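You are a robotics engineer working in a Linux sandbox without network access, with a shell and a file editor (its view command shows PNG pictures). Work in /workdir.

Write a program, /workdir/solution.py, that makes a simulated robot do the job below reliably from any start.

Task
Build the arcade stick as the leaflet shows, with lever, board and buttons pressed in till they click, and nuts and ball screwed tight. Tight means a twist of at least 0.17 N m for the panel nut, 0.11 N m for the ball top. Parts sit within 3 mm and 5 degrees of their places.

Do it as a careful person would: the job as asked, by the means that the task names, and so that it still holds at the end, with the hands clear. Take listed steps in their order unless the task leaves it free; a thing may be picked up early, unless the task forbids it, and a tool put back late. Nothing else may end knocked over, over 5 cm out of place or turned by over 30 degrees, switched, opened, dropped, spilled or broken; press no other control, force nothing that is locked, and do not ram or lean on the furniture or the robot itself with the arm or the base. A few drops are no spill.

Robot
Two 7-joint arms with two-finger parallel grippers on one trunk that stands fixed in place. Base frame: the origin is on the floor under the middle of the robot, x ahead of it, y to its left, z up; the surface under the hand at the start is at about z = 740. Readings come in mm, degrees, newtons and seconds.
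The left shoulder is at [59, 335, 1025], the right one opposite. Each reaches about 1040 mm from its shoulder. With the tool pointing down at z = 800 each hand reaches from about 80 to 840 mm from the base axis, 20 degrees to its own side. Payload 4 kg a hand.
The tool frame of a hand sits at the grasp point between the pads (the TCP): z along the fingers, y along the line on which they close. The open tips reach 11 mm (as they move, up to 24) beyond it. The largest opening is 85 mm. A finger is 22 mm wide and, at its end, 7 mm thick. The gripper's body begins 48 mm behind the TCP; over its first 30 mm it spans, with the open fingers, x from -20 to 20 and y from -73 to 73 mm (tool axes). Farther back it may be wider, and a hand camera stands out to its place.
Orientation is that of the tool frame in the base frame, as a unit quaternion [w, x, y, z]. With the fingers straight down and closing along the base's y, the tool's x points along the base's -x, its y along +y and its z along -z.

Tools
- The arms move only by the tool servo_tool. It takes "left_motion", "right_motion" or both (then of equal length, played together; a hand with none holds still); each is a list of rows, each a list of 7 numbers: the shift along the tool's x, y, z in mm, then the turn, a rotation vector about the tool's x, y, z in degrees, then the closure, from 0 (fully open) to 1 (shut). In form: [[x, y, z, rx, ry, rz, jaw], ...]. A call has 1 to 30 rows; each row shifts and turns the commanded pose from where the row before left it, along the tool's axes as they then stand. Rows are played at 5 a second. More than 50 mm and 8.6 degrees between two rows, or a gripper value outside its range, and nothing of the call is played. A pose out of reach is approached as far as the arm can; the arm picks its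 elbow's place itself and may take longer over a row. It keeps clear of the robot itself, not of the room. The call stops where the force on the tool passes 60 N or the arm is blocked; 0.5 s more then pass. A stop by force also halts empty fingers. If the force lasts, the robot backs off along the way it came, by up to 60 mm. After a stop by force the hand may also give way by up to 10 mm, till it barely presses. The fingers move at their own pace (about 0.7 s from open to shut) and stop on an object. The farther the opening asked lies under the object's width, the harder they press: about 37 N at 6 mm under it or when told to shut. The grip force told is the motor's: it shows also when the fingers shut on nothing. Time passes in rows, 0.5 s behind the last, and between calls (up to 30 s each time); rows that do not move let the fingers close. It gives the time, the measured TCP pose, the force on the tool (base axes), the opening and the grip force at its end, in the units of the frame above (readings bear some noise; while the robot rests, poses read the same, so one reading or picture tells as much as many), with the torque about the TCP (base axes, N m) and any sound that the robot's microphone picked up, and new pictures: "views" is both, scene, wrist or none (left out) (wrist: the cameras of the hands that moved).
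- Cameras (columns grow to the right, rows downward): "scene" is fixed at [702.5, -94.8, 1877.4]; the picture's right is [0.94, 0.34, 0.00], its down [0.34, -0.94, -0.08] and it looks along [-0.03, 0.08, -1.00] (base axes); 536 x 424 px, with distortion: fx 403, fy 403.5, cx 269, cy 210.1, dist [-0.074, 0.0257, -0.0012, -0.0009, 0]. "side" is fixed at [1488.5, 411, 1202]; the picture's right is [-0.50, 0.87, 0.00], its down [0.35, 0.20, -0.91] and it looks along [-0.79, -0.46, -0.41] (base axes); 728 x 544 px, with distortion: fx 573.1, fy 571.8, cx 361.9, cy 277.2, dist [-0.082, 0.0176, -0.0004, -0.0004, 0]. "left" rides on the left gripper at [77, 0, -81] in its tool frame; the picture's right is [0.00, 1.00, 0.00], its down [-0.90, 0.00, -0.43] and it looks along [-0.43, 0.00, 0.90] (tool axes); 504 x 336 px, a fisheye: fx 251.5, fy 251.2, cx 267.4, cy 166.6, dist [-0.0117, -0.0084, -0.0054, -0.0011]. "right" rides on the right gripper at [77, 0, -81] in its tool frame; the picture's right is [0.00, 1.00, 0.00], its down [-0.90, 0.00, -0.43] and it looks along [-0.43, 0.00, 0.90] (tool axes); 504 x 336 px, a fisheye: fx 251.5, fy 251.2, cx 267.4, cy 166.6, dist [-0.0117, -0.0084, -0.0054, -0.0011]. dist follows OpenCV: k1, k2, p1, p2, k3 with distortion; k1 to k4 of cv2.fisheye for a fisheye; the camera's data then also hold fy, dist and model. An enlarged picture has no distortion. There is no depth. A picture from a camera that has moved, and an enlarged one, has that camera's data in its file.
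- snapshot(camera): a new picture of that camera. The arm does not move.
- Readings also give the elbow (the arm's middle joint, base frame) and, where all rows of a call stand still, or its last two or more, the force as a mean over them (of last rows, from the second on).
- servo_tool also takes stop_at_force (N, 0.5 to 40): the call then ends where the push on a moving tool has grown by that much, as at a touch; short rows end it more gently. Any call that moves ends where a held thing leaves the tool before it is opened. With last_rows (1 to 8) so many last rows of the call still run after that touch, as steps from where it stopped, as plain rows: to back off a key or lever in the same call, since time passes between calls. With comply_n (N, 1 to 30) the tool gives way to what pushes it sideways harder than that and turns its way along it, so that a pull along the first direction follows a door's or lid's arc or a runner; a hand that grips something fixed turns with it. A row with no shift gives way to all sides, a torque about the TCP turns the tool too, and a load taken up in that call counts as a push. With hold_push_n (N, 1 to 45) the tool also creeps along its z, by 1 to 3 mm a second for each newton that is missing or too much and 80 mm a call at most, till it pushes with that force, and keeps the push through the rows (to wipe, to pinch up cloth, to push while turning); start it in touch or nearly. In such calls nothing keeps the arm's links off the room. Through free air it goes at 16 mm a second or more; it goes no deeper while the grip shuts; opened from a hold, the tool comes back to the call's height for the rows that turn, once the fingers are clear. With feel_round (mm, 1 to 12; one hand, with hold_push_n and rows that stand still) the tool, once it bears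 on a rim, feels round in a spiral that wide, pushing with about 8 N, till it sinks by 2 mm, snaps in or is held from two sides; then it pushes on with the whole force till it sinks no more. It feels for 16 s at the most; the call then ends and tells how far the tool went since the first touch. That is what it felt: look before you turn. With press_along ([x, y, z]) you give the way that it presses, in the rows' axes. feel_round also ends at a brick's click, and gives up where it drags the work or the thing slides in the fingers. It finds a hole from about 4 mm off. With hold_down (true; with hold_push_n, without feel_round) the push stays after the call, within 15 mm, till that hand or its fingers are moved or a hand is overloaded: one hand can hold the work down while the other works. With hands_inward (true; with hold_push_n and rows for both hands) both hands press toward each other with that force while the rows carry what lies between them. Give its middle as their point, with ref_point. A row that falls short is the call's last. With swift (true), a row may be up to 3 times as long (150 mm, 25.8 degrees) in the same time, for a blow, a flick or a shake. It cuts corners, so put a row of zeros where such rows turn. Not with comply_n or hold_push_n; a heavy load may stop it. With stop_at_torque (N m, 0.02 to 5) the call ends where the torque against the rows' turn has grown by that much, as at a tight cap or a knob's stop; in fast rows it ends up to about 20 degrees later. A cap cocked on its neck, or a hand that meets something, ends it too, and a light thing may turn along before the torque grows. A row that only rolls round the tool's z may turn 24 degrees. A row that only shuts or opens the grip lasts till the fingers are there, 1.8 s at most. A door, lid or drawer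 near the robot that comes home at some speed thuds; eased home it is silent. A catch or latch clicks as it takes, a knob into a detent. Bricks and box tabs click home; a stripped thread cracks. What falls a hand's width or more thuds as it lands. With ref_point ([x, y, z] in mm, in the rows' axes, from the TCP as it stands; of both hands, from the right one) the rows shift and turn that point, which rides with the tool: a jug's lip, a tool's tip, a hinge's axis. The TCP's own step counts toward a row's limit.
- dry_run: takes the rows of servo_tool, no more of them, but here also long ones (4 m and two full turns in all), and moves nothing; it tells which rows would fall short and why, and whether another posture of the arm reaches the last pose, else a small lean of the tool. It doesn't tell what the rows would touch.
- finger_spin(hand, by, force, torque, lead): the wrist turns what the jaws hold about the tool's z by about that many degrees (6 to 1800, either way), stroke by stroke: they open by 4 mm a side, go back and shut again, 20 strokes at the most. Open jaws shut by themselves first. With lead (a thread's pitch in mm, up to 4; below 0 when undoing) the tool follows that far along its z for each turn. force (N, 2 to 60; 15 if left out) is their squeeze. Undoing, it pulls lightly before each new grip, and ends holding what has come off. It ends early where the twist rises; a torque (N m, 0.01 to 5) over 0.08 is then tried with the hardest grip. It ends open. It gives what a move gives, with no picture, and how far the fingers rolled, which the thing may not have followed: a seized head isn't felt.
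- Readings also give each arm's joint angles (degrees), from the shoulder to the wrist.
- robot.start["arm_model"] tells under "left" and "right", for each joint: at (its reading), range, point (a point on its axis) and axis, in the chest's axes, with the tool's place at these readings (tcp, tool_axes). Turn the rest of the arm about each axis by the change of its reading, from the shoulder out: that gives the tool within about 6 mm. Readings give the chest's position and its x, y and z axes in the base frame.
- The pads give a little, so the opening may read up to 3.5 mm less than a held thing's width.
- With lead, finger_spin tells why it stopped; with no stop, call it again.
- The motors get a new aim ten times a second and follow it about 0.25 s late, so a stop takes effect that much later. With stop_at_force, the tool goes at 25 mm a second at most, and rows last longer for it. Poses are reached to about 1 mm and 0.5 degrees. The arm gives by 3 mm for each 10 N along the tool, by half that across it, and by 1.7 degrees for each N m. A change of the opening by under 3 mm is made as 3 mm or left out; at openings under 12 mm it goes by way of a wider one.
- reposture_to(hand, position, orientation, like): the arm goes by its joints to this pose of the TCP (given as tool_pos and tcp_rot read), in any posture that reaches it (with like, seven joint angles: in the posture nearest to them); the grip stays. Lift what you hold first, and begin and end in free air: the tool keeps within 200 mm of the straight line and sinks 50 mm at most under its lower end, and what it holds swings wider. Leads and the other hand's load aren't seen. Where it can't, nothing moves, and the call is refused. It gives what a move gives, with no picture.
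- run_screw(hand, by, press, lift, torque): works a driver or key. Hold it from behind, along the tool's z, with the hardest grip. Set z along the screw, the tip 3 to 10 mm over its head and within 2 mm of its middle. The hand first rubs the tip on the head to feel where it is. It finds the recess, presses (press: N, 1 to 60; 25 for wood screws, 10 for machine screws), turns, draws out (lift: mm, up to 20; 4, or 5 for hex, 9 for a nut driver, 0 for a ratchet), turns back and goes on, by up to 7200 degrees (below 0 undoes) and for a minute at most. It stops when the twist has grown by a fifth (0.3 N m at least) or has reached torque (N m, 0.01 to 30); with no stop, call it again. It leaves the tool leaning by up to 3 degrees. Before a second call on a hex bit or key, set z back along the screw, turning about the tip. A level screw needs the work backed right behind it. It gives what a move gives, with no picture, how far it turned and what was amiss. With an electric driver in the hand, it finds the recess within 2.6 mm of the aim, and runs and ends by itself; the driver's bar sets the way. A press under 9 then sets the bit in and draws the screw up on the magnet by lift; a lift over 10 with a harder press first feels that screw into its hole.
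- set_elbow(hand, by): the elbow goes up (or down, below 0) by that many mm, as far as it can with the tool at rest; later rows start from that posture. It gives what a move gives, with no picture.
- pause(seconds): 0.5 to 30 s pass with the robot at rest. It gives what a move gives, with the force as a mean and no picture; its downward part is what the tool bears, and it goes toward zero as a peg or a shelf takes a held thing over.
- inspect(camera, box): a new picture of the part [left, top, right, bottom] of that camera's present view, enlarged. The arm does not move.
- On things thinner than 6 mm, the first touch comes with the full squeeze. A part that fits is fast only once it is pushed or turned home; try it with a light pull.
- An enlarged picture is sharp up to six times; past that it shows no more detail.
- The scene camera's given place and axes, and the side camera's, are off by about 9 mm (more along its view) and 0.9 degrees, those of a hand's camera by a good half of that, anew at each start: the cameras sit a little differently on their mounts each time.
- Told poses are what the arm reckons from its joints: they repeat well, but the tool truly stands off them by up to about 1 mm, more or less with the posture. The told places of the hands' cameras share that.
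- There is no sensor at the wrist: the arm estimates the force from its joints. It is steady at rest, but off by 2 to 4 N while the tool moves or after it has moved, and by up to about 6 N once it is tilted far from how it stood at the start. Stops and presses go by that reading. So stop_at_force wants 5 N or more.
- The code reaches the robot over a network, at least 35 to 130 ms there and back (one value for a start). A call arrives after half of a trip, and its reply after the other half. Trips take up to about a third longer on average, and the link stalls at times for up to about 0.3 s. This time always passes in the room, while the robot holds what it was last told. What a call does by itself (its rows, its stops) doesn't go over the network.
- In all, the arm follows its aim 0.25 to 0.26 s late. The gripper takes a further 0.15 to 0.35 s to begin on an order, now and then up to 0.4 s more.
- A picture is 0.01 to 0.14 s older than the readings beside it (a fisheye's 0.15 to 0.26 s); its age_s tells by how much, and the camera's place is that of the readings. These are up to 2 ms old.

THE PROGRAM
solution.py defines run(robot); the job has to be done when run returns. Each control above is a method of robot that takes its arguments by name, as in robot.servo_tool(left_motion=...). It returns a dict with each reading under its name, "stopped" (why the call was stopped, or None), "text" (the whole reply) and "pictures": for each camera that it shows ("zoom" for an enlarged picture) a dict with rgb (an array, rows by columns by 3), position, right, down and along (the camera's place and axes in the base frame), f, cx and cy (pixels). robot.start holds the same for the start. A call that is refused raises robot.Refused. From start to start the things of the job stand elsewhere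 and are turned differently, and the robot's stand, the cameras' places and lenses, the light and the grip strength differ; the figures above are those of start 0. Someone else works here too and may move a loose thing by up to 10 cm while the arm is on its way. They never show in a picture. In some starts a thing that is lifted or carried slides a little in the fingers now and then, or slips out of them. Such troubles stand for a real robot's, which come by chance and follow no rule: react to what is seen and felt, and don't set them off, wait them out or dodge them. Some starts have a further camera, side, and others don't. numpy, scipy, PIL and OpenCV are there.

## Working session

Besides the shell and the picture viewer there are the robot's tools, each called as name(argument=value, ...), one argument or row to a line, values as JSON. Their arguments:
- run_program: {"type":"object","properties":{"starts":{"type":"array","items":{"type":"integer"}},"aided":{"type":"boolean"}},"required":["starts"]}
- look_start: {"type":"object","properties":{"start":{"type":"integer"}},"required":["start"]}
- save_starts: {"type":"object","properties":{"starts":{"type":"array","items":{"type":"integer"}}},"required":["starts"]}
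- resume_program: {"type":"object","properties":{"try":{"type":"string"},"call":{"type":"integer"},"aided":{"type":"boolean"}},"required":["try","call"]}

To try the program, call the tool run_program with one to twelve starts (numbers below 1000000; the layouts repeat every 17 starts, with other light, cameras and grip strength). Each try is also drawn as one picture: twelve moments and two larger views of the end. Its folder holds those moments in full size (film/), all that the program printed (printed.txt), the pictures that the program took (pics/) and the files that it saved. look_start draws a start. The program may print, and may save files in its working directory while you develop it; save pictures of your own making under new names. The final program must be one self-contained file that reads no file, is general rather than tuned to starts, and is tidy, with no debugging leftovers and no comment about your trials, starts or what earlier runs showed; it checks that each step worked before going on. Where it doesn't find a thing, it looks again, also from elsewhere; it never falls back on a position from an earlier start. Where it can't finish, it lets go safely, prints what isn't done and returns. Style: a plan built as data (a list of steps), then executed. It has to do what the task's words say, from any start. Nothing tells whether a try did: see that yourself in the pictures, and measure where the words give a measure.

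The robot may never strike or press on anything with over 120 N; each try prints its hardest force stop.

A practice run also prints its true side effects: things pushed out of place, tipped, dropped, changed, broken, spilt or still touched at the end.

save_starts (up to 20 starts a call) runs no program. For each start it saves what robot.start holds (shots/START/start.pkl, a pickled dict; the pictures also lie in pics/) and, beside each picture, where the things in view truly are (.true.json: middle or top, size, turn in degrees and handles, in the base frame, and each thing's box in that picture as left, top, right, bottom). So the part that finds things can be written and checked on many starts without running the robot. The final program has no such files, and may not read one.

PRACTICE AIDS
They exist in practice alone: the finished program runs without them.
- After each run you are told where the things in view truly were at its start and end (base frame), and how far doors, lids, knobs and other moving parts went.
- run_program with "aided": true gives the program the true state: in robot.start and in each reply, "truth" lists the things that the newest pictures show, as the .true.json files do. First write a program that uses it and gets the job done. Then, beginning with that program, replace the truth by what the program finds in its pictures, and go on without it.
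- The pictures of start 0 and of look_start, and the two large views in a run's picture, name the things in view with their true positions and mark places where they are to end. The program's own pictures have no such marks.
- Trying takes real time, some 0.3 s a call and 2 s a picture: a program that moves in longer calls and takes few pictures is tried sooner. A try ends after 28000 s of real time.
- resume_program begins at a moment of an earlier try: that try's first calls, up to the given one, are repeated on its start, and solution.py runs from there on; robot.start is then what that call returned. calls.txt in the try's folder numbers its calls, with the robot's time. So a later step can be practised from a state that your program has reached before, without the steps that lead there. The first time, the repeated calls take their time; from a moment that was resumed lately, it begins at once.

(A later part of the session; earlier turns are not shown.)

```bash
cd /workdir && cat src/f_hand.py
```

```text
# ---------------------------------------------------------------- the hands

SPAN = (262.0, 726.0)
STAND = 125.0
PUSH = 50.0


class Trouble(Exception):
    """A step didn't go as it should; it may after a fresh look."""


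class Defeat(Exception):
    """Something went wrong that the hands can't mend."""


def tip(opening):
    """How far the fingertips reach beyond the TCP."""
    return math.sqrt(57 ** 2 - (opening / 2 - 5.5) ** 2) - 32.8


def hand_spheres(opening):
    """The gripper and its camera as spheres (x, y, z, r) in the tool frame."""
    h, t = opening / 2, tip(opening)
    half = [(x, h + 1, t - 1, 1) for x in (-10, 10)] + [(x, h + 6, t - 1, 1) for x in (-10, 10)]
    half += [(x, h + 3.5, t - z, 3.5) for x in (-7.5, 0, 7.5) for z in (3.5, 11, 19, 27, 34)]
    half += [(x, h + 9, t - z, 4) for x in (-4, 4) for z in (10, 19, 28)]
    half += [(x, h + y, t - 48, 11) for x in (-7, 7) for y in (7, 17)]
    half += [(x, 44 + opening / 5.3, -70, 13) for x in (-6, 6)]
    half += [(0, 22, -68, 20), (-41, 10, -84, 16), (52, 25, -131, 23)]
    rest = [(0, 0, -68, 20), (80, 0, -87, 25), (50, 0, -100, 22), (0, 0, -100, 41), (0, 0, -130, 43)]
    rest += [(0, 0, z, 48) for z in (-165, -205, -245, -280)]
    return np.array(half + [(x, -y, z, r) for x, y, z, r in half] + rest, float)


def gripper(opening):
    """What the fingers hide from the hand's camera."""
    h, t = opening / 2, tip(opening)
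    side = [((-11, h, t - 38), (11, h + 7.5, t)), ((-8, h, t - 38), (8, h + 13, t - 8)), ((-19.5, h - 2, t - 62), (19.5, h + 30, t - 38))]
    other = [((a[0], -b[1], a[2]), (b[0], -a[1], b[2])) for a, b in side]
    return Solid(boxes=side + other + [((-20, -60, -100), (20, 60, -48))])


def placed(poses, spheres):
    return np.einsum("...ij,nj->...ni", poses[..., :3, :3], spheres[:, :3]) + poses[..., None, :3, 3]


class Way:
    """Tool poses that follow each other, the first in free air; note says what they are for."""

    def __init__(self, poses, cost=0.0, note=None, hand=None, posture=None):
        self.poses, self.cost, self.note, self.hand, self.posture = poses, cost, note, hand, posture


def cheapest(ways):
    return min((way for way in ways if way), key=lambda way: way.cost, default=None)


class Hand:
    def __init__(self, robot, name, readings):
        self.robot, self.name, self.readings = robot, name, readings
        chest = frame(np.array(readings["chest axes"], float).T, readings["chest position"])
        self.arm = Kinematics(readings["arm_model"][name], chest)
        x, y, _ = self.arm.shoulder
        self.trunk = [(Solid([(-20, 0, 35, TABLE, 1900), (x, -y, 80, TABLE, 1500)]), np.eye(4))]
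        self.opening = min(85.0, self.width)
        self.load = self.hold = self.grip = self.source = None
        self.lens = readings["pictures"][name]
        self.mount = inverse(self.pose) @ Shot(self.lens).told
        self.fix = np.eye(4)
        self.aim, self.parked, self.sounds = self.pose, False, []

    # readings

    def read(self, key):
        return self.readings[f"{self.name}_{key}"]

    @property
    def pose(self):
        w, x, y, z = self.read("tcp_rot")
        return frame(Rotation.from_quat([x, y, z, w]).as_matrix(), self.read("tool_pos"))

    @property
    def joints(self):
        return np.array(self.read("joint angles"), float)

    @property
    def force(self):
        return np.array(self.read("ft_force"), float)

    @property
    def width(self):
        return float(self.read("width"))

    @property
    def clicked(self):
        """Whether the last catch that was heard went home and not loose."""
        return re.findall("snap|click|pop", " ".join(self.sounds))[-1:] in (["snap"], ["click"])

    @property
    def popped(self):
        return "pop" in " ".join(self.sounds) and not self.clicked

    # what it can do

    def spheres(self):
        """The hand's spheres with points all over its load."""
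        own = hand_spheres(min(85.0, self.width))
        if self.load is None:
            return own
        cloud = self.load.solid.cloud
        axes = [np.linspace(a, b, 2 + int((b - a) / 25)) for a, b in zip(cloud.min(0), cloud.max(0))]
        points = np.vstack([cloud[::1 + len(cloud) // 50], list(itertools.product(*axes))])
        points = points[self.load.solid.distance(points) < 1]
        return np.vstack([own, np.c_[apply(self.hold, points), np.zeros(len(points))]])

    def arm_room(self, points, bodies):
        s = np.linspace(0.1, 1, 10)[:, None]
        links = np.concatenate([points[:, None, a] + s * (points[:, None, b] - points[:, None, a]) for a, b in ((1, 3), (3, 5))], 1)
        radii = np.r_[[54] * 9, 64, [50] * 9, 58]
        return np.minimum(clearance(bodies + self.trunk, links, radii), (links[..., 2] - radii).min(1) - TABLE)

    def feasible(self, ways, bodies, opening, roll=0):
        """Yields the ways that the arm can follow clear of the bodies, about the cheapest first."""
        ways = [w for w in ways if all(SPAN[0] < s < SPAN[1] for s in self.arm.span(np.array(w.poses)))]
        if not ways:
            return
        spheres, goals = hand_spheres(opening), np.array([w.poses for w in ways])
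        spheres = np.vstack([spheres @ flat(0, 0, 0, a) for a in np.linspace(-roll, roll, 1 + 2 * math.ceil(roll / 30))])
        centres, radii = placed(goals, spheres), spheres[:, 3]
        free = ((centres[..., 2] - radii).min((1, 2)) > TABLE + 0.5) & ((centres[..., 0] - radii).min((1, 2)) > STAND)
        room = np.full(len(ways), -1.0)
        room[free] = clearance(bodies, centres[free], radii).min(1)
        stretch = np.maximum(self.arm.span(goals).max(1) - 670, 0)
        cost = np.array([w.cost for w in ways]) + 12 / (1 + np.maximum(room, 0)) + stretch / 20
        order = [i for i in np.argsort(cost, kind="stable") if room[i] > 0]
        for first in range(0, len(order), 16):
            batch = np.array(order[first:first + 16])
            index, Q = self.arm.postures(goals[batch, -1])
            index, extra = batch[index], np.zeros(len(Q))
            for k in reversed(range(goals.shape[1])):
                if not len(Q):
                    break
                Q, good = self.arm.solve(goals[index, k], Q)
                points, slack = self.arm.chain(Q)[1], self.arm.slack(Q)
                room = self.arm_room(points, bodies)
                extra = np.maximum(extra, 20 / (3 + np.maximum(room, 0)) + 20 / np.maximum(slack, 1))
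                good &= (room > 0) & (slack > 5) & (np.abs(Q[:, 6]) < max(45, 170 - roll))
                index, Q, extra = index[good], Q[good], extra[good]
            total = cost[index] + extra + np.abs(Q[:, 2]) / 60 + np.abs(Q - self.joints).max(1) / 90
            ranked = np.argsort(total)
            for i in ranked[np.sort(np.unique(index[ranked], return_index=True)[1])]:
                yield Way(ways[index[i]].poses, total[i], ways[index[i]].note, self, Q[i])

    def route(self, goal, bodies):
        """Postures that lead to the goal clear of the bodies: lifting the arm at the shoulder, or else by a detour."""
        spheres = self.spheres()

        def room(Q):
            T, points, _ = self.arm.chain(Q)
            centres, radii = placed(T, spheres), spheres[:, 3]
            return np.min([clearance(bodies + self.trunk, centres, radii), (centres[..., 2] - radii).min(1) - TABLE,
                           self.arm_room(points, bodies) + 10], 0)

        def clear(a, b, need):
            return self.arm.slack(b) > 3 and room(np.linspace(a, b, 2 + int(np.abs(b - a).max() / 2.5))).min() >= need

        ends, lifts = room([self.joints, goal]).min() - 1.5, (0, 5, 10, 18, 30, 45, 60)
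        pairs = sorted(itertools.product(lifts, lifts), key=lambda pair: sum(pair) + 4 * np.count_nonzero(pair))
        plain = [-np.outer(pair, np.eye(7)[1]) for pair in pairs]
        detours = np.random.default_rng(0).uniform(-1, 1, (300, 2, 7)) * (25, 25, 15, 25, 15, 25, 0) - 15 * np.eye(7)[1]
        detours = sorted(detours, key=np.linalg.norm)
        for need, (up, down) in itertools.product((min(15, ends), min(5, ends - 1)), plain + detours):
            stops = [self.joints, self.joints + up, goal + down, goal]
            if all(clear(stops[i], stops[i + 1], need) for i in (2, 0, 1)):
                return stops
        raise Trouble(f"the {self.name} arm finds no free way")

    # moving

    def call(self, control, **arguments):
        reply = getattr(self.robot, control)(**arguments)
        self.readings.update({key: value for key, value in reply.items() if key != "pictures"})
        self.sounds += [reply["heard"]] if reply.get("heard") else []
        if self.load and "left the tool" in (reply["stopped"] or ""):
            self.aim = self.pose
            self.play([], 4)
        if self.load and self.width < 2.5:
            thing, self.load, self.aim = self.load, None, self.pose
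            thing.pose, thing.last = None, self.pose[:3, 3]
            raise Trouble(f"the {thing.name} has slipped out of the fingers")
        return reply

    def swing(self, posture, pose=None, halvings=2):
        """Goes straight by the joints to a posture; in two halves, where the robot finds no way."""
        T = self.arm.chain(posture)[0][0] if pose is None else pose
        x, y, z, w = Rotation.from_matrix(T[:3, :3]).as_quat().tolist()
        try:
            reply = self.call("reposture_to", hand=self.name, position=T[:3, 3].tolist(), orientation=[w, x, y, z],
                              like=posture.tolist())
        except self.robot.Refused:
            if not halvings:
                raise
            self.swing((self.joints + posture) / 2, None, halvings - 1)
            return self.swing(posture, pose, halvings - 1)
        self.aim = self.pose if reply["stopped"] else T
        if reply["stopped"]:
            raise Trouble(f"the {self.name} arm stopped on its way: {reply['stopped']}")

    def travel(self, posture, pose, bodies):
        """Goes clear of the bodies to a posture, whose tool pose is given."""
        stops, self.parked = self.route(posture, bodies), False
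        vias = []
        for a, b in zip(stops, stops[1:]):
            pieces = math.ceil((np.abs(b - a) / ([55] * 6 + [150])).max())
            vias += [a + (b - a) * (i + 1) / pieces for i in range(pieces)]
        for q in vias[:-1]:
            self.swing(q)
        self.swing(posture, pose)

    def play(self, poses, still=0, **options):
        """Goes through the poses, a row each, and stays for some rows more."""
        jaw = float(np.clip(1 - self.opening / 85, 0, 1))
        steps = [inverse(a) @ b for a, b in zip([self.aim] + poses, poses)]
        rows = [[*S[:3, 3].tolist(), *rotvec(S).tolist(), jaw] for S in steps] + [[0.0] * 6 + [jaw]] * still
        for first in range(0, len(rows), 30):
            reply = self.call("servo_tool", **{self.name + "_motion": rows[first:first + 30]}, **options)
            if reply["stopped"]:
                break
        self.aim = self.pose if reply["stopped"] or "hold_push_n" in options else ([self.aim] + poses)[-1]
        return reply

    def move(self, goal, pace=20.0, still=0, **options):
        """A straight move of pace mm a row."""
        shift, turn = gap(self.aim, goal)
        return self.play(glide(self.aim, goal, max(1, math.ceil(max(shift, 3.5 * turn) / pace))), still, **options)

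    def press(self, seated, above):
        """Comes down on a part that stands so far above its seat, and pushes ever harder till it clicks.

        The arm gives sideways under load; the aim is corrected for that, so that the push stays straight.
        """
        self.move(shifted(seated, Z * (above + 6)), 10, 2)
        rest = self.force
        self.move(shifted(seated, -Z * 2), 3, 1, stop_at_force=7)
        trace("touch", self.pose[:3, 3] - seated[:3, 3])
        for _ in range(14):
            felt, drift = self.force - rest, (self.pose - seated)[:3, 3]
            if self.clicked or felt[2] > PUSH - 2:
                break
            aside = np.clip(0.25 * felt - 0.5 * drift, -3, 3) * (1, 1, 0)
            if self.move(shifted(self.aim, aside - Z * np.clip(0.3 * (PUSH - felt[2]), 1.5, 5)), 2.5, 3)["stopped"]:
                break
        trace("pressed", self.force - rest, (self.pose - seated)[:3, 3], self.sounds)
        if not self.clicked:
            self.play([], 15, hold_push_n=45)
            trace("leaned", self.force - rest, (self.pose - seated)[:3, 3], self.sounds)
            self.play([], 10, hold_push_n=1)
        self.move(shifted(seated, Z * 10), 5)

    def twist(self, by):
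        """Rolls the tool about its own axis, clockwise as seen from above."""
        rows = max(1, math.ceil(abs(by) / 23))
        return self.play([self.aim @ flat(0, 0, 0, by * (i + 1) / rows) for i in range(rows)])

    def wind_back(self, to):
        """Twists till the last joint stands so many degrees short of the middle of its range."""
        self.twist(-to - self.joints[6] * self.arm.roll_sense)

    def spin(self, by, torque, **options):
        """Screws on what is between the fingers. Gives the turns made, and the twist that it took in the end, if any."""
        reply = self.call("finger_spin", hand=self.name, by=by, lead=PITCH, torque=torque, **options)
        self.aim, self.opening, why = self.pose, self.width, reply["stopped"] or ""
        slipped = re.search(r"at about ([0-9.]+) N m", why)
        trace("spun", reply["fingers rolled"], why, self.sounds)
        return reply["fingers rolled"] / 360, float(slipped[1]) if slipped else torque if "torque asked" in why else 0.0

    def roll(self, by, bodies):
        """Turns the last joint alone."""
        self.travel(self.joints + by * np.eye(7)[6], self.aim @ flat(0, 0, 0, by * self.arm.roll_sense), bodies)

    def open_to(self, opening):
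        self.opening = float(np.clip(opening, 0, 85))
        return self.play([], 1)

    def release(self, opening):
        """Leaves the load where it is."""
        self.load.pose, self.load = self.pose @ self.hold, None
        self.open_to(opening)

    def look(self, P=None, half=60.0):
        """A picture from the hand's camera: the whole view, or what lies within half mm of P, enlarged."""
        self.play([], 1)
        if P is None:
            shot = Shot(self.call("snapshot", camera=self.name)["pictures"][self.name], self.fix)
        else:
            whole = Shot(self.lens)
            whole.pose = self.pose @ self.mount @ self.fix
            r = np.clip(half * whole.scale(P), 30, whole.size.min() / 2 - 1)
            uv = np.clip(whole.project(P), r, whole.size - r - 1)
            picture = self.call("inspect", camera=self.name, box=np.r_[uv - r, uv + r].round().astype(int).tolist())
            shot = Shot(picture["pictures"]["zoom"], self.fix)
            shot = Shot(reduced(picture["pictures"]["zoom"], min(1.0, 3.0 / shot.scale(P))), self.fix)
        shot.blockers = [(gripper(self.width), self.pose)] + (self.load.bodies(self.pose @ self.hold) if self.load else [])
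        return shot
```

```bash
cd /workdir && cat src/g_sight.py
```

```text
# ---------------------------------------------------------------- finding things

SURE, CLEAR = 0.24, 0.4
CAP = np.array([0.0, 0.0, 27.0])


def colour_share(shot, thing, T):
    """How much of its silhouette has the thing's colour, and how little of what is just round it."""
    solid, tint = thing.kind.solid, tints(shot)[thing.colour]
    hull = cv2.convexHull(shot.project(apply(T, solid.cloud)).astype(np.float32))[:, 0]
    middle = shot.project(apply(T, solid.middle))
    inside = (middle + (hull - middle) * np.array([0.35, 0.55, 0.7, 0.85])[:, None, None]).reshape(-1, 2)
    around = hull + unit(hull - middle) * 5 * shot.scale(apply(T, solid.middle))
    share = min(1.0, shot.colours(inside, tint).mean() / (0.5 if thing.kind in (BUTTON, BALL, SMALL, NUT) else 0.25))
    return float(share * (1 - shot.colours(around, tint).mean() * (thing.colour in BUTTON_HOLES)))


def resting(kind, rest, spot, step=None):
    """The poses of a kind that rests so with its middle over a spot."""
    period = 360 if rest == "lying" else kind.period
    step = step or np.clip(600 / kind.solid.radius, 6, 20)
    lie = kind.rests[rest]
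    lie = shifted(lie, -apply(lie, kind.solid.middle) * (1, 1, 0))
    return [flat(*spot, yaw) @ lie for yaw in np.linspace(0, period, max(1, math.ceil(period / step)), endpoint=False)]


def fit_resting(shot, solid, poses, reach, turns=True, tries=3):
    """The best of the poses, slid and turned on the surface that they rest on: (agreement, pose)."""
    best = 0.0, poses[0]
    for _, T in search(shot, solid, poses, reach)[:tries]:
        step = min(4.0, 200 / solid.radius)
        for near in (15.0, 4.0) if reach > 30 else (4.0,):
            options = [turned(T, Z * step * k, apply(T, solid.middle)) for k in (range(-2, 3) if turns else [0])]
            T = (search(shot, solid, options, near) or [(0, T)])[0][1]
        T = refine([shot], solid, T, [4, 4, 0, 0, 0, 4 * turns])
        best = max(best, (agreement(shot, solid, T), T), key=lambda pair: pair[0])
    return best


def case_facing(shot, T):
    """The case's outline is the same after half a turn; its studs, pegs and brackets are not."""
    options = [T, T @ flat(0, 0, 0, 180)]
    return max(options, key=lambda T: sum(score for score, _ in search(shot, CASE_MARKS, [T], 4)))


def round_spots(view, inner, outer, count):
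    """Pixels of a top view that edges run round at about these radii."""
    dx, dy = np.meshgrid(*[np.arange(-outer, outer + 1.0)] * 2)
    r2 = np.maximum(dx * dx + dy * dy, 1)
    ring = (r2 >= inner ** 2) * (r2 <= outer ** 2) / r2 ** 1.5
    field = edge_field(view, 1.0)[1:-1, 1:-1]
    heat = sum(cv2.filter2D(field[..., k], -1, np.float32(ring * lobes), borderType=cv2.BORDER_CONSTANT)
               for k, lobes in enumerate((dx * dx - dy * dy, 2 * dx * dy)))
    heat = cv2.GaussianBlur(heat, (0, 0), 2.0) * (view.hidden == 0)
    spots = []
    while len(spots) < count:
        v, u = np.unravel_index(heat.argmax(), heat.shape)
        spots.append(np.array([u, v], float))
        cv2.circle(heat, (int(u), int(v)), outer + 4, -1, -1)
    return spots


def sightings(view, thing, spots, floor):
    """How well the thing fits at each of the spots that have its colour: (score, pose) pairs."""
    kind, out = thing.kind, []
    patch = np.dstack(np.meshgrid(*[np.linspace(-0.5, 0.5, 9) * kind.solid.radius] * 2))
    for uv in spots:
        if view.colours(uv + patch, tints(view)[thing.colour]).mean() > (0.03 if kind is SLEEVE else 0.15):
            for rest, lie in kind.rests.items():
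                height = apply(lie, kind.solid.middle)[2]
                poses = resting(kind, rest, view.on_plane(uv, floor + height) - height * Z)
                score, T = fit_resting(view, kind.solid, poses, 0.65 * kind.solid.radius, len(poses) > 1)
                out.append((score * colour_share(view, thing, T) * (1 if rest == kind.usual else 0.8), T))
    return out


def large_sighting(view, thing):
    kind = thing.kind
    if kind is LEAFLET:
        poses = [flat(x, y, TABLE, yaw) @ kind.rests["upright"]
                 for x in range(450, 900, 100) for y in range(-400, 100, 100) for yaw in range(-28, 22, 7)]
        poses = [T for _, T in search(view, kind.solid, poses, 70)[:20]]
        return fit_resting(view, kind.solid, poses, 39)
    if thing.solid is not kind.solid:
        poses = [turned(thing.pose, Z * a, thing.middle) for a in range(-40, 41, 4)]
        return fit_resting(view, thing.solid, [T for _, T in search(view, thing.solid, poses, 150)[:5]], 39)
    poses = [T for _, T in search(view, kind.solid, resting(kind, "upright", (750, 50, TABLE)), 480)[:10]]
    score, T = fit_resting(view, kind.solid, poses, 39)
    return score, case_facing(view, T) if kind is CASE else T


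def identify(view, things, possible, floor=TABLE):
    """Gives each thing the best possible place in a top view that no other has a better claim to: {thing: pose}."""
    found = {}

    def claim(thing, score, T):
        P = apply(T, thing.kind.solid.middle)
        if score > SURE and thing not in found and view.shows(view.project(P)) and (thing.kind is LEAFLET or possible(P)):
            found[thing] = T
            view.hide(silhouette(view, thing.solid, T, 3.0))

    for thing in [t for kind in (LEAFLET, PANEL, CASE) for t in things if t.kind is kind]:
        claim(thing, *large_sighting(view, thing))
    for kinds, inner, outer, count in (((LEVER, BOARD), 14, 32, 30), ((BUTTON, BALL, SMALL, NUT, COVER, SLEEVE), 5, 19, 34)):
        group, seen = [t for t in things if t.kind in kinds], {}
        spots = round_spots(view, inner, outer, count) if group else []
        for thing in group:
            if thing.name not in seen:
                seen[thing.name] = sightings(view, thing, spots, floor)
        claims = [(thing, score, T) for thing in group for score, T in seen[thing.name]]
        for thing, score, T in sorted(claims, key=lambda c: -c[1] * c[0].likelihood(c[2])):
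            claim(thing, score, T)
    return found


def adjust_camera(observations, marks, looseness, spread):
    """Finds how a camera sits off its told pose, from (shot, mark's index, pixel, distance) observations of level marks.

    looseness: by how many mm the marks may be off; spread: the same for the camera, in mm and degrees.
    Gives the camera's correction, the marks, and by how much each observation misses.
    """
    if len(observations) < 3:
        raise Trouble("too few buttons show")

    def model(x):
        return frame(rot(x[3:6] * spread[3:]), x[:3] * spread[:3]), marks + looseness * x[6:].reshape(-1, 2) @ [X, Y]

    def misses(x):
        fix, P = model(x)
        for shot, *_ in observations:
            shot.pose = shot.told @ fix
        return np.array([[*(shot.project(P[i]) - uv) / (0.6 if shot.fisheye else 0.5),
                          (np.linalg.norm(P[i] - shot.eye) / far - 1) / 0.01 if far else 0] for shot, i, uv, far in observations])

    x, weights = np.zeros(6 + 2 * len(marks)), np.ones((len(observations), 1))
    for width in (12, 6, 3, 2, 2):
        x = least_squares(lambda x: np.r_[x, (misses(x) * weights).ravel()], x, max_nfev=4).x
        miss = np.linalg.norm(misses(x), axis=1)
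        weights = 1 / np.sqrt(1 + (miss[:, None] / width) ** 2)
    return *model(x), miss


def mark_sightings(shots, marks, places, reach):
    """Where the pictures show the caps of standing buttons that are expected at these places."""
    out = []
    for shot in shots:
        for i, (thing, P) in enumerate(zip(marks, places)):
            ray = unit(P - shot.eye)
            if shot.shows(shot.project(P), 20) and min(-ray[2], ray @ shot.pose[:3, 2]) > 0.7:
                starts = [fit_resting(shot, BUTTON.solid, [frame(p=P - CAP + ray * off)], reach, False, 1)[1] for off in (0, -7, 7)]
                T = max((refine([shot], BUTTON.solid, T, [4, 4, 4, 0, 0, 0]) for T in starts), key=lambda T: agreement(shot, BUTTON.solid, T))
                if agreement(shot, BUTTON.solid, T) * colour_share(shot, thing, T) > 0.4:
                    seen = apply(T, CAP)
                    out.append((shot, i, shot.project(seen), None if shot.fisheye else np.linalg.norm(seen - shot.eye)))
    return out
```

```bash
cd /workdir && cat src/h_bench.py
```

```text
# ---------------------------------------------------------------- what lies where

HOVER = 70.0
WRIST_SPREAD, SCENE_SPREAD = np.array([3, 3, 5, 0.4, 0.4, 0.4]), np.array([6, 6, 10, 0.7, 0.7, 0.7])
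UNSEEN = [(Solid(boxes=[((250, -650, TABLE), (1200, 300, 1010))]), np.eye(4))]


class Bench:
    """The two hands, the things on the table, and the cameras that tell where these are."""

    def __init__(self, robot):
        self.robot, readings = robot, dict(robot.start)
        self.hands = [Hand(robot, name, readings) for name in ("left", "right")]
        self.things = kit()
        self.leaflet, self.case, self.panel = self.things[:3]
        self.scene_fix, self.overview, self.table = np.eye(4), None, None
        self.leaflet_home = None

    def bodies(self, *but):
        """What stands in the way."""
        if self.leaflet.pose is None:
            return UNSEEN
        but += tuple(hand.load for hand in self.hands)
        return [body for thing in self.things if thing.pose is not None and thing not in but for body in thing.bodies()]

    # getting about

    def best_way(self, hands, ways, opening, but=(), roll=0):
        return cheapest(next(hand.feasible(ways, self.bodies(*but), opening, roll), None) for hand in hands)

    def park(self, hand):
        """Puts a hand aside, out of the other's way and of the scene camera's sight."""
        if not hand.parked:
            side = 1 if hand.name == "left" else -1
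            way = next(hand.feasible([Way([tool_pose((270, side * 630, 1110), side * 55)])], [], 85))
            hand.travel(way.posture, way.poses[0], self.bodies())
            hand.parked = True

    def go(self, way):
        """Takes a way's hand to where the way begins."""
        for other in self.hands:
            if other is not way.hand:
                self.park(other)
        way.hand.travel(way.posture, way.poses[0], self.bodies())

    # the scene camera

    def photograph(self):
        for hand in self.hands:
            self.park(hand)
        whole = self.robot.snapshot(camera="scene")["pictures"]["scene"]
        size = np.array(whole["rgb"].shape[1::-1])
        tile = size // 3 + 6
        corners = [(size - tile) * ij // 2 for ij in np.ndindex(3, 3)]
        self.overview = [whole] + [self.robot.inspect(camera="scene", box=np.r_[c, c + tile].tolist())["pictures"]["zoom"]
                                   for c in corners]

    def table_view(self, floor=TABLE):
        """The last overview as seen straight down, with what is out of the arms' reach hidden."""
        whole, *tiles = [Shot(picture, self.scene_fix) for picture in self.overview]
        view = top_view(whole, tiles, (170, -700), (1250, 620), floor)
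        P = view.on_plane(np.dstack(np.meshgrid(*map(np.arange, view.size))), floor)
        reach = np.min([np.hypot(*(P - hand.arm.shoulder)[..., :2].T).T for hand in self.hands], 0)
        view.hide(((reach > 1120) | (P[..., 0] < 190)).astype(np.uint8))
        return view

    def loose(self):
        return [thing for thing in self.things if thing.seat is None and thing not in [hand.load for hand in self.hands]]

    def missing(self):
        return [thing for thing in self.loose() if thing.pose is None]

    def survey(self):
        """Finds the loose things in the last overview: on the table, or else in or on the case."""
        for thing in self.loose():
            thing.last = thing.last if thing.pose is None else thing.middle
        found = identify(self.table_view(), self.loose(), self.on_table)
        for thing in self.loose():
            thing.pose = found.get(thing, thing.pose if thing in (self.leaflet, self.case) else None)
        small = [thing for thing in self.missing() if thing.kind is not PANEL]
        if small and self.case.pose is not None:
            floor = TABLE + (FLOOR if self.panel.seat is None else DECK)
            view = self.table_view(floor)
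            view.hide(1 - silhouette(view, CASE.solid, self.case.pose))
            for thing in self.things:
                if thing.seat is not None and thing.name in [t.name for t in small]:
                    view.hide(silhouette(view, thing.solid, self.case.pose @ thing.seat))
            for thing, T in identify(view, small, self.on_table, floor).items():
                thing.pose = T
        trace("survey", [t.name for t in self.missing()], report_moves(self))

    def look_round(self):
        """Looks for missing things with the hands' cameras, from one place after another."""
        for x, y in itertools.product((320, 560, 800), (-330, 0, 330)):
            ways = [Way([tool_pose((x, y, TABLE + height), yaw, lean)], height / 20 + lean / 12)
                    for height in (200, 340) for yaw in range(0, 360, 45) for lean in (0, 25)]
            way = self.missing() and self.best_way(self.hands, ways, 85)
            if way:
                self.go(way)
                way.hand.open_to(85)
                shot = way.hand.look()
                shot.hide(silhouette(shot, gripper(85), way.hand.pose))
                view = top_view(shot, [], (x - 300, y - 300), (x + 300, y + 300), TABLE)
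                for thing in self.loose():
                    if thing.pose is not None and thing is not self.leaflet:
                        view.hide(silhouette(view, thing.solid, thing.pose, 3.0))
                for thing, T in identify(view, self.missing(), self.on_table).items():
                    thing.pose = T
                trace("look round", x, y, [t.name for t in self.missing()], shot=view, items=[(t.solid, t.pose) for t in self.loose() if t.pose is not None])

    def take_stock(self):
        """Finds all loose things afresh; looks again, and from elsewhere, for those that don't show."""
        for _ in range(2):
            self.photograph()
            self.survey()
            if not self.missing():
                return
        self.look_round()
        if self.missing():
            raise Trouble(f"the {self.missing()[0].name} is nowhere to be seen")

    def measure_table(self, shot):
        """Finds the stretch of table to work on: what the parts span, and on to its near and left edges where they show."""
        feet = np.vstack([apply(T, solid.cloud) for solid, T in self.bodies(self.leaflet)])[:, :2]
        span = np.array([feet.min(0), feet.max(0)])
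        self.table = span.copy()
        for axis, end, out in ((0, 0, -1), (1, 1, 1)):
            P = np.full((110, 100, 3), TABLE)
            P[..., axis] = span[end, axis] + out * np.arange(-6, 324, 3)[:, None]
            P[..., 1 - axis] = np.linspace(*span[:, 1 - axis], 100)
            tone = shot.colours(shot.project(P), shot.tone)
            step = np.linalg.norm(np.median(tone[4:] - tone[:-4], axis=1), axis=1)
            if step.max() > 4:
                self.table[end, axis] = P[max(2, np.argmax(step > 4)), 0, axis]

    def inset(self, P):
        """How far points lie within that stretch."""
        return np.minimum(P[..., :2] - self.table[0], self.table[1] - P[..., :2]).min(-1)

    def on_table(self, P):
        return self.table is None or P[0] > self.table[0, 0] - 15 and self.inset(P) > -120

    # the cameras' true places

    def calibrate(self, hand):
        """Finds how the hand's camera sits, by looking at standing buttons from all round. Gives where these are."""
        marks = [t for t in self.things if t.kind is BUTTON and t.pose is not None and t.rest == "upright"]
        if len(marks) < 3:
            raise Trouble("too few buttons show")
        P = np.array([apply(t.pose, CAP) for t in marks])
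        crowd = np.exp(-(np.linalg.norm(P[:, None] - P, axis=2) / 150) ** 2).sum(1)
        ways = [Way([tool_pose(p + Z * height, yaw) for height in (125, 34)], 6 * (t.colour == "yellow") - 2 * crowd[i], i)
                for i, (t, p) in enumerate(zip(marks, P)) for yaw in range(0, 360, 45)]
        way = self.best_way([hand], ways, 85, roll=125)
        if not way:
            raise Trouble(f"the {hand.name} camera gets no view of the buttons")
        self.go(way)
        hand.open_to(85)
        shots = []
        for by in (-120, 120, 120):
            hand.roll(by, self.bodies())
            shots.append(hand.look())
        hand.fix, P, _ = adjust_camera(mark_sightings(shots, marks, P, 50), P, 25.0, WRIST_SPREAD)
        for height, rolls in ((125, (0, -120, -120)), (34, (0, 120, 120))):
            hand.move(frame(hand.aim[:3, :3], P[way.note] + Z * height))
            for by in rolls:
                if by:
                    hand.roll(by, self.bodies())
                shots.append(hand.look(P[way.note], 35))
        hand.move(backed(hand.aim, 90))
        for reach in (12, 4, 3):
            seen = mark_sightings(shots, marks, P, reach)
            hand.fix, P, misses = adjust_camera(seen, P, 25.0, WRIST_SPREAD)
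        count = np.bincount([i for (_, i, *_), miss in zip(seen, misses) if miss < 4], minlength=len(marks))
        trace("calibrated", hand.name, count, way.note, np.median(misses), hand.fix[:3, 3], rotvec(hand.fix))
        if count[way.note] < 5:
            raise Trouble(f"the {hand.name} camera's views of a button don't agree")
        return [(thing, p) for thing, p, n in zip(marks, P, count) if n > 1]

    def get_bearings(self):
        """Finds all things and how the three cameras sit."""
        for hand in self.hands:
            hand.move(shifted(hand.aim, Z * max(0, 1070 - hand.pose[2, 3])), 30)
        self.photograph()
        self.survey()
        marks = [mark for hand in self.hands for mark in self.calibrate(hand)]
        scene = Shot(self.overview[0])
        seen = [(scene, i, scene.project(apply(thing.pose, CAP)), None) for i, (thing, _) in enumerate(marks)]
        self.scene_fix = adjust_camera(seen, np.array([p for _, p in marks]), 0.1, SCENE_SPREAD)[0]
        self.survey()
        if self.missing():
            self.take_stock()
        self.measure_table(Shot(self.overview[0], self.scene_fix))

    # the hands' cameras

    def locate(self, hand, thing, reach=25.0, pivot=None):
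        """Measures a thing that rests on the table from where the hand stands. It may have swung far round a pivot."""
        solid = thing.solid
        shot = hand.look(thing.middle, solid.radius + reach + 8) if solid.radius < 70 else hand.look()
        period = 360 if thing.rest == "lying" else thing.kind.period
        turns = np.arange(-2, 3) * 2 if solid.radius > 70 else wrap(np.arange(0, period, 7.5), period) if period else [0]
        poses = [turned(thing.pose, Z * a, thing.middle) for a in turns]
        if pivot is not None:
            poses = [turned(thing.pose, Z * a, pivot) for a in range(-30, 31, 2)]
        score, T = fit_resting(shot, solid, poses, reach, len(poses) > 1, 5)
        if score < CLEAR or thing.kind is BUTTON and colour_share(shot, thing, T) < 0.3:
            trace("lost", thing.name, score, shot=shot, items=[(solid, T)])
            thing.vain.append(thing.middle)
            raise Trouble(f"the {thing.name} is not where it was")
        if solid.radius > 70:
            T = refine([shot], solid, T, [3, 3, 3, 0, 0, 1])
        trace("locate", thing.name, score, T[:3, 3] - thing.pose[:3, 3], gap(T, thing.pose)[1], shot=shot, items=[(solid, T)])
        thing.pose = shifted(T, Z * (thing.pose[2, 3] - T[2, 3]))
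        return T

    def locate_seat(self, hand, point):
        """Measures the case, most exactly round this point of it."""
        case = self.case
        T = self.locate(hand, case, 12)
        P = apply(T, point)
        shot = hand.look(P, 50)
        T = refine([shot], case.solid, T, [1, 1, 0, 0, 0, 0.05], pivot=P)
        trace("seat", agreement(shot, case.solid, T), apply(T, point) - P, T[:2, 3], bearing(T[:3, 0]), shot=shot, items=[(case.solid, T)])
        case.pose = shifted(T, Z * (TABLE - T[2, 3]))

    def check_load(self, hand):
        """Measures how the held thing sits between the fingers. Tells whether it was seen well."""
        solid, T = hand.load.solid, hand.pose @ hand.hold
        large = solid.radius > 70
        shot = hand.look() if large else hand.look(apply(T, solid.middle), solid.radius + 14)
        shot.blockers = shot.blockers[:1]
        axes, grip = hand.pose[:3, :3], apply(T, hand.grip.point)
        poses = [turned(T, axes[:, 1] * a, grip) for a in ([0] if solid.sphere else np.array([0, -1, 1, -2, 2]) * (3 if large else 8))]
        found = search(shot, solid, poses, 8, (X, Y) if large else (axes[:, 1], axes[:, 2]))
        freedom = [3, 2, 3, 3, 4, 3] if large else [1, 0.5, 4, 0, 0, 0] if solid.sphere else [1, 0.5, 4, 1, 5, 1]
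        fits = [refine([shot], solid, start, freedom, axes, grip) for start in [T] + [T for _, T in found[:2]]]
        scores = [agreement(shot, solid, T) for T in fits]
        best = int(np.argmax(np.add(scores, [0.05, 0, 0][:len(scores)])))
        seen, ray = fits[best], grip - shot.eye
        sunk = (apply(seen, hand.grip.point) - grip) @ axes[:, 2]
        if abs(sunk) < 2.5:
            seen = shifted(seen, -sunk * (axes[:, 2] if large else ray / (ray @ axes[:, 2])))
        hold = inverse(hand.pose) @ seen
        trace("load", hand.load.name, np.array(scores), sunk, apply(hold, hand.grip.point) - apply(hand.hold, hand.grip.point), rotvec(hold @ inverse(hand.hold)), shot=shot, items=[(solid, fits[best])])
        if scores[best] > CLEAR:
            hand.hold = hold
        return scores[best] > CLEAR
```

```bash
cd /workdir && cat src/i_carry.py
```

```text
# ---------------------------------------------------------------- taking things and putting them down

LEANS = (0, 12, 24, 33, 42, 50, 57, 63, 68, -15, -28)


def hole_holds(panel, grip):
    """Ways to dip a corner of each fingertip into two holes of the panel and pinch the web between them."""
    ways, depth = [], grip.bite
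    for side, lean in itertools.product((90, -90), (32, 37, 42, 47, 52)):
        yaw, slope = bearing(panel.pose[:3, :3] @ grip.closing) + side, math.tan(math.radians(lean))
        ahead = min(depth / slope, 22 * math.hypot(1, slope) - depth * slope)
        corner = apply(panel.pose, grip.point) - heading(yaw) * (ahead - depth * slope) / 2 - depth * Z
        T = tool_pose(corner, yaw, lean) @ frame(p=(11, 0, -tip(26)))
        ways.append(Way([shifted(T, Z * up) for up in (100, 25, 0)], abs(grip.point[0]) / 12 + max(0, lean - 42), grip))
    return ways


def holds(thing, grip, leans):
    """Ways to take hold of a thing, as it lies, with a grip; that is their note."""
    if thing.kind is PANEL:
        return hole_holds(thing, grip)
    if grip.closing is not None:
        across = thing.pose[:3, :3] @ grip.closing
        step = 90 if thing.kind.period == 90 and thing.rest == "upright" else 180
        yaws = bearing(across) + 90 + np.arange(0, 360, step) if abs(across[2]) < 0.2 else []
    else:
        yaws = bearing(thing.pose[:3, 2]) + np.array([0, 180]) if thing.rest == "lying" else range(0, 360, 15)
    ways, spheres = [], hand_spheres(grip.opening)
    for yaw, lean in itertools.product(yaws, leans):
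        T = backed(tool_pose(apply(thing.pose, grip.point), yaw, lean), tip(grip.width) - grip.bite)
        short = max(0, TABLE + 3.4 - apply(T, [(x, 0, tip(grip.width)) for x in (-11, 11)])[:, 2].min())
        T = shifted(T, short * (Z + 0.7 * T[:3, 2] * (1, 1, 0)))
        ways.append(Way([shifted(backed(T, HOVER - 20), Z * 20), backed(T, 30), T], abs(lean) / 12, grip))
    if not ways:
        return ways
    room = clearance(thing.bodies(), placed(np.array([way.poses for way in ways]), spheres), spheres[:, 3]).min(1)
    return [way for way, free in zip(ways, room > 1) if free]


def turnovers(thing, grip, rest):
    """Ways to take the thing with a grip so that it can be set down resting so."""
    ways = []
    for way in holds(thing, grip, LEANS):
        after = thing.kind.rests[rest] @ inverse(thing.pose) @ way.poses[-1]
        lean = math.degrees(math.atan2(after[2, 0], -after[2, 2]))
        if abs(after[2, 1]) < 0.2 and -36 < lean < 70:
            ways.append(Way(way.poses, way.cost + abs(lean) / 12 + 4 * (grip.point not in [g.point for g in thing.kind.grips]), grip))
    return ways


def landings(hold, targets, rise=HOVER):
    """Ways to bring a thing that is held so down onto each (pose, cost); each note is that pose."""
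    back = inverse(hold)
    return [Way([shifted(T @ back, Z * up) for up in (rise, rise / 3, 0)], cost, T) for T, cost in targets]


class Carrier(Bench):
    """Takes things, and moves them to where they can be taken better."""

    def take(self, way, thing):
        """Looks at the thing, takes it the given way and lifts it. Doesn't where it lies other than was planned."""
        hand, grip, planned = way.hand, way.note, thing.pose
        self.go(way)
        hand.open_to(85)
        self.locate(hand, thing)
        change = thing.pose @ inverse(planned)
        hover, near, goal = [change @ T for T in way.poses]
        if gap(goal, way.poses[-1])[0] > 10 or gap(thing.pose, planned)[1] > 10:
            return False
        hand.open_to(grip.opening)
        hand.move(near)
        if hand.move(goal, 5, 1, stop_at_force=12)["stopped"]:
            hand.move(hover)
            raise Trouble(f"the fingers met something at the {thing.name}")
        hand.open_to(0)
        trace("took", thing.name, hand.width, grip.width)
        if not 0.45 * grip.width < hand.width < grip.width + 3:
            hand.open_to(grip.opening)
            hand.move(hover)
            raise Trouble(f"the fingers missed the {thing.name}")
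        hold = inverse(hand.pose) @ thing.pose
        hand.source = way.posture
        hand.load, hand.grip, hand.hold = thing, grip, shifted(hold, -Y * apply(hold, grip.point)[1])
        hand.move(shifted(hand.aim, Z * max(HOVER, hover[2, 3] - goal[2, 3])), 12)
        return True

    def put(self, way):
        """Sets the load down the given way and leaves it."""
        hand, thing = way.hand, way.hand.load
        self.go(way)
        self.check_load(hand)
        goal = way.note @ inverse(hand.hold)
        hand.move(shifted(goal, Z * 15))
        hand.move(shifted(goal, -Z * 8), 3, 1, stop_at_force=7)
        hand.release(hand.grip.opening)
        thing.pose = way.note
        thing.visited.append(thing.middle)
        hand.move(backed(hand.aim, 35), 10)
        hand.move(shifted(hand.aim, Z * 45))

    def put_back(self, hand):
        """Sets the load down where it was taken from, or else anywhere on the table."""
        thing = hand.load
        self.check_load(hand)
        places = [(thing.pose, 0)]
        if thing.kind is not PANEL:
            places += [(T, cost + 20) for T, cost in self.targets(thing, thing.rest, [hand], ())]
        way = self.best_way([hand], landings(hand.hold, places), hand.grip.opening)
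        self.put(way or Way(landings(hand.hold, places)[0].poses, 0, thing.pose, hand, hand.source))

    def clear_hands(self):
        """Lifts the hands off whatever they were at, and empties them."""
        for hand in self.hands:
            if not hand.parked:
                hand.opening = hand.opening if hand.load else max(hand.opening, hand.width)
                hand.move(shifted(hand.aim, Z * np.clip(TABLE + 190 - hand.pose[2, 3], 0, HOVER)), 10)
                if hand.load:
                    self.put_back(hand)

    def free_places(self, thing, model, hands, reserved, count=18):
        """Places with room for the thing, lying as its model does, handy for these hands: (shift and turn, cost) pairs."""
        home = [] if self.leaflet_home is None else self.leaflet.bodies(self.leaflet_home)
        bodies = [*self.bodies(thing), *home, *reserved]

        def room(P):
            return np.minimum(clearance(bodies, (P + Z * 10)[..., None, :], 45.0) + 45, self.inset(P) + 10)

        foot = cv2.convexHull(np.float32(apply(model.pose, model.solid.cloud)[:, :2]))[:, 0]
        foot = np.c_[foot, np.zeros(len(foot))]
        grid = np.array([(x, y, TABLE) for x in range(250, 800, 15) for y in range(-450, 520, 15)], float)
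        spare = room(grid) - np.ptp(foot, axis=0)[:2].min() / 2
        far = {hand: np.linalg.norm((grid - hand.arm.shoulder)[:, :2], axis=1) for hand in self.hands}
        handy = np.min([np.where((300 < far[hand]) & (far[hand] < 700), np.abs(far[hand] - 520) / 80, np.inf) for hand in hands], 0)
        awkward = handy + np.maximum(np.maximum(*far.values()) - 650, 0) / 60
        for spot in thing.visited:
            awkward += 6 * (np.linalg.norm((grid - spot)[:, :2], axis=1) < 50)
        cost, places = np.where(spare > 10, awkward + 120 / np.maximum(spare, 1), np.inf), []
        for _ in range(count):
            i = cost.argmin()
            if np.isfinite(cost[i]):
                turns = np.array([flat(*grid[i], yaw) for yaw in range(0, 360, 30)])
                places += [(shifted(P, -Z * TABLE), awkward[i] + 120 / free)
                           for P, free in zip(turns, room(placed(turns, foot)).min(1)) if free > 10]
                cost[np.linalg.norm(grid - grid[i], axis=1) < 50] = np.inf
        return places

    def targets(self, thing, rest, hands, reserved):
        """Where to set the thing down resting so, as (pose, cost) pairs; lying, only where it can be stood up next."""
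        model = Thing(thing.name, thing.kind, pose=resting(thing.kind, rest, (0, 0, TABLE), 360)[0])
        places = self.free_places(thing, model, hands, reserved)
        if rest == "upright":
            return [(P @ model.pose, cost) for P, cost in places]
        grip, costs = thing.kind.grips[0], {}
        onward = turnovers(model, grip, "upright")
        ways = [Way([P @ T for T in way.poses], cost + way.cost, i) for i, (P, cost) in enumerate(places) for way in onward]
        for hand in self.hands:
            for way in itertools.islice(hand.feasible(ways, self.bodies(thing), grip.opening), 150):
                costs[way.note] = min(costs.get(way.note, np.inf), way.cost + 2 * (hand not in hands))
        return [(places[i][0] @ model.pose, cost) for i, cost in costs.items()]

    def plan_move(self, thing, rest, hands, reserved, but):
        """The best pair of ways to take the thing and set it down resting so, or None."""
        pairs, targets = [], None
        for grip in thing.kind.grips + (thing.kind.pinches if rest == thing.rest else []):
            ways = turnovers(thing, grip, rest)
            for hand in self.hands:
                for way in itertools.islice(hand.feasible(ways, self.bodies(thing, *but), grip.opening), 3):
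                    targets = self.targets(thing, rest, hands, reserved) if targets is None else targets
                    hold = inverse(way.poses[-1]) @ thing.pose
                    down = self.best_way([hand], landings(hold, targets), grip.opening, [thing])
                    if down:
                        pairs.append((way.cost + down.cost, way, down))
                        break
        return min(pairs, key=lambda pair: pair[0])[1:] if pairs else None

    def plan_stage(self, thing, hands, reserved=(), but=()):
        """Ways to move the thing a step towards standing upright within easy reach of one of these hands, or None."""
        rests = ["lying"] if thing.rest == "inverted" else dict.fromkeys(["upright", thing.rest])
        return next(filter(None, (self.plan_move(thing, rest, hands, reserved, but) for rest in rests)), None)

    def stage(self, thing, hands, reserved=()):
        """Moves the thing so; where no arm gets at it, moves something out of the way instead."""
        near = [other for other in self.loose() if other is not thing and other.pose is not None
                and other.solid.radius < 70 and np.linalg.norm(other.middle - thing.middle) < 170]
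        near.sort(key=lambda other: np.linalg.norm(other.middle - thing.middle))
        plan = self.plan_stage(thing, hands, reserved)
        if plan:
            return self.shift(thing, *plan)
        if self.plan_stage(thing, hands, reserved, near):
            needed = list(near)
            for other in reversed(near):
                if self.plan_stage(thing, hands, reserved, [t for t in needed if t is not other]):
                    needed.remove(other)
            for other in needed:
                plan = self.plan_stage(other, self.hands, [*reserved, (Solid(sphere=150), frame(p=thing.middle))])
                if plan:
                    return self.shift(other, *plan)
        self.shift_easel(thing, lambda: self.plan_stage(thing, hands, reserved, near))

    def shift(self, thing, way, down):
        trace("stage", thing.name, way.hand.name, way.note[2], way.poses[-1][:3, 2], down.poses[-1][:3, 2], down.note[:3, 3])
        if self.take(way, thing):
            self.put(self.best_way([way.hand], landings(way.hand.hold, [(down.note, 0)]), way.note.opening) or down)

    # things that are slid, not lifted

    def plan_slide(self, thing, goal, pinches, but=()):
        """The best way to pinch a thing at one of these tool poses in its own frame and slide it to the goal."""
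        path = [between(thing.pose, goal, s) for s in np.linspace(0, 1, 5)]
        ways = []
        for P, cost in pinches:
            held = [T @ P for T in path]
            ways.append(Way([backed(held[0], HOVER), *held, backed(held[-1], HOVER)], cost, goal))
        return self.best_way(self.hands, ways, 40, [thing, *but])

    def slide(self, way, thing):
        hand, pinch = way.hand, inverse(thing.pose) @ way.poses[1]
        self.go(way)
        if thing is self.case:
            hand.open_to(85)
            self.locate(hand, thing)
        hand.open_to(40)
        hand.move(backed(thing.pose @ pinch, 45))
        if hand.move(thing.pose @ pinch, 5, 1, stop_at_force=10)["stopped"]:
            hand.move(backed(hand.aim, HOVER))
            raise Trouble(f"the fingers met something at the {thing.name}")
        hand.open_to(0)
        trace("pinched", thing.name, hand.width, hand.force)
        if 1 < hand.width < 7:
            shift, turn = gap(thing.pose, way.note)
            path = [between(thing.pose, way.note, s) for s in np.linspace(0, 1, 2 + int(shift / 5 + turn / 2))]
            hand.play([shifted(T @ pinch, Z) for T in path], 1, stop_at_force=30)
            T = hand.pose @ inverse(pinch)
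            thing.pose = flat(*T[:2, 3], TABLE, bearing(T[:3, 0])) @ thing.kind.rests["upright"]
        hand.open_to(40)
        hand.move(backed(hand.aim, HOVER), 10)
        if gap(thing.pose, way.note)[0] > 10:
            raise Trouble(f"the {thing.name} did not slide")
        if thing is self.case:
            hand.open_to(85)
            self.locate(hand, thing, 20, (thing.pose @ pinch)[:3, 3])

    def shift_easel(self, thing, helps):
        """Slides the leaflet's easel a little away, by as much as helps to get at the thing."""
        now = self.leaflet.pose
        home = now if self.leaflet_home is None else self.leaflet_home
        for turn in (0, -15):
            self.leaflet.pose = goal = turned(shifted(home, -Y * 50), Z * turn, home[:3, 3] - Y * 130)
            worth = (gap(goal, now)[0] > 12 or gap(goal, now)[1] > 5) and helps()
            self.leaflet.pose = now
            way = worth and self.plan_slide(self.leaflet, goal, EASEL_PINCHES)
            if way:
                self.leaflet_home = home
                return self.slide(way, self.leaflet)
        raise Trouble(f"no arm can get at the {thing.name}")

    def restore_easel(self):
        if self.leaflet_home is not None:
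            way = self.plan_slide(self.leaflet, self.leaflet_home, EASEL_PINCHES)
            if not way:
                raise Trouble("no arm gets at the leaflet")
            self.slide(way, self.leaflet)


def edge_pinch(point, across, down, lean, depth):
    """The tool pose that pinches an edge at a point, the tips depth past it, leaning in the wall's plane."""
    R = np.column_stack([np.cross(across, down), across, down]) @ rot(Y * lean)
    return backed(frame(R, point), tip(4) - depth)


EASEL_PINCHES = [(edge_pinch((x, -1.5, 305), side * Y, -Z, lean, 24), abs(x) / 12 + abs(lean) / 20)
                 for x in (-70, -40, -10) for side in (1, -1) for lean in (-35, -18, 0, 18, 35)]
CASE_PINCHES = [(edge_pinch((x, y, RIM), side * across, -Z, lean, 21), math.hypot(x, y) / 30 + abs(lean) / 10)
                for x, y, across in [(x, y, Y) for x in (-50, 0, 50) for y in (-83.5, 83.5)] + [(-128.5, 0, X), (128.5, 0, X)]
                for side in (1, -1) for lean in (-20, 0, 20)]
```

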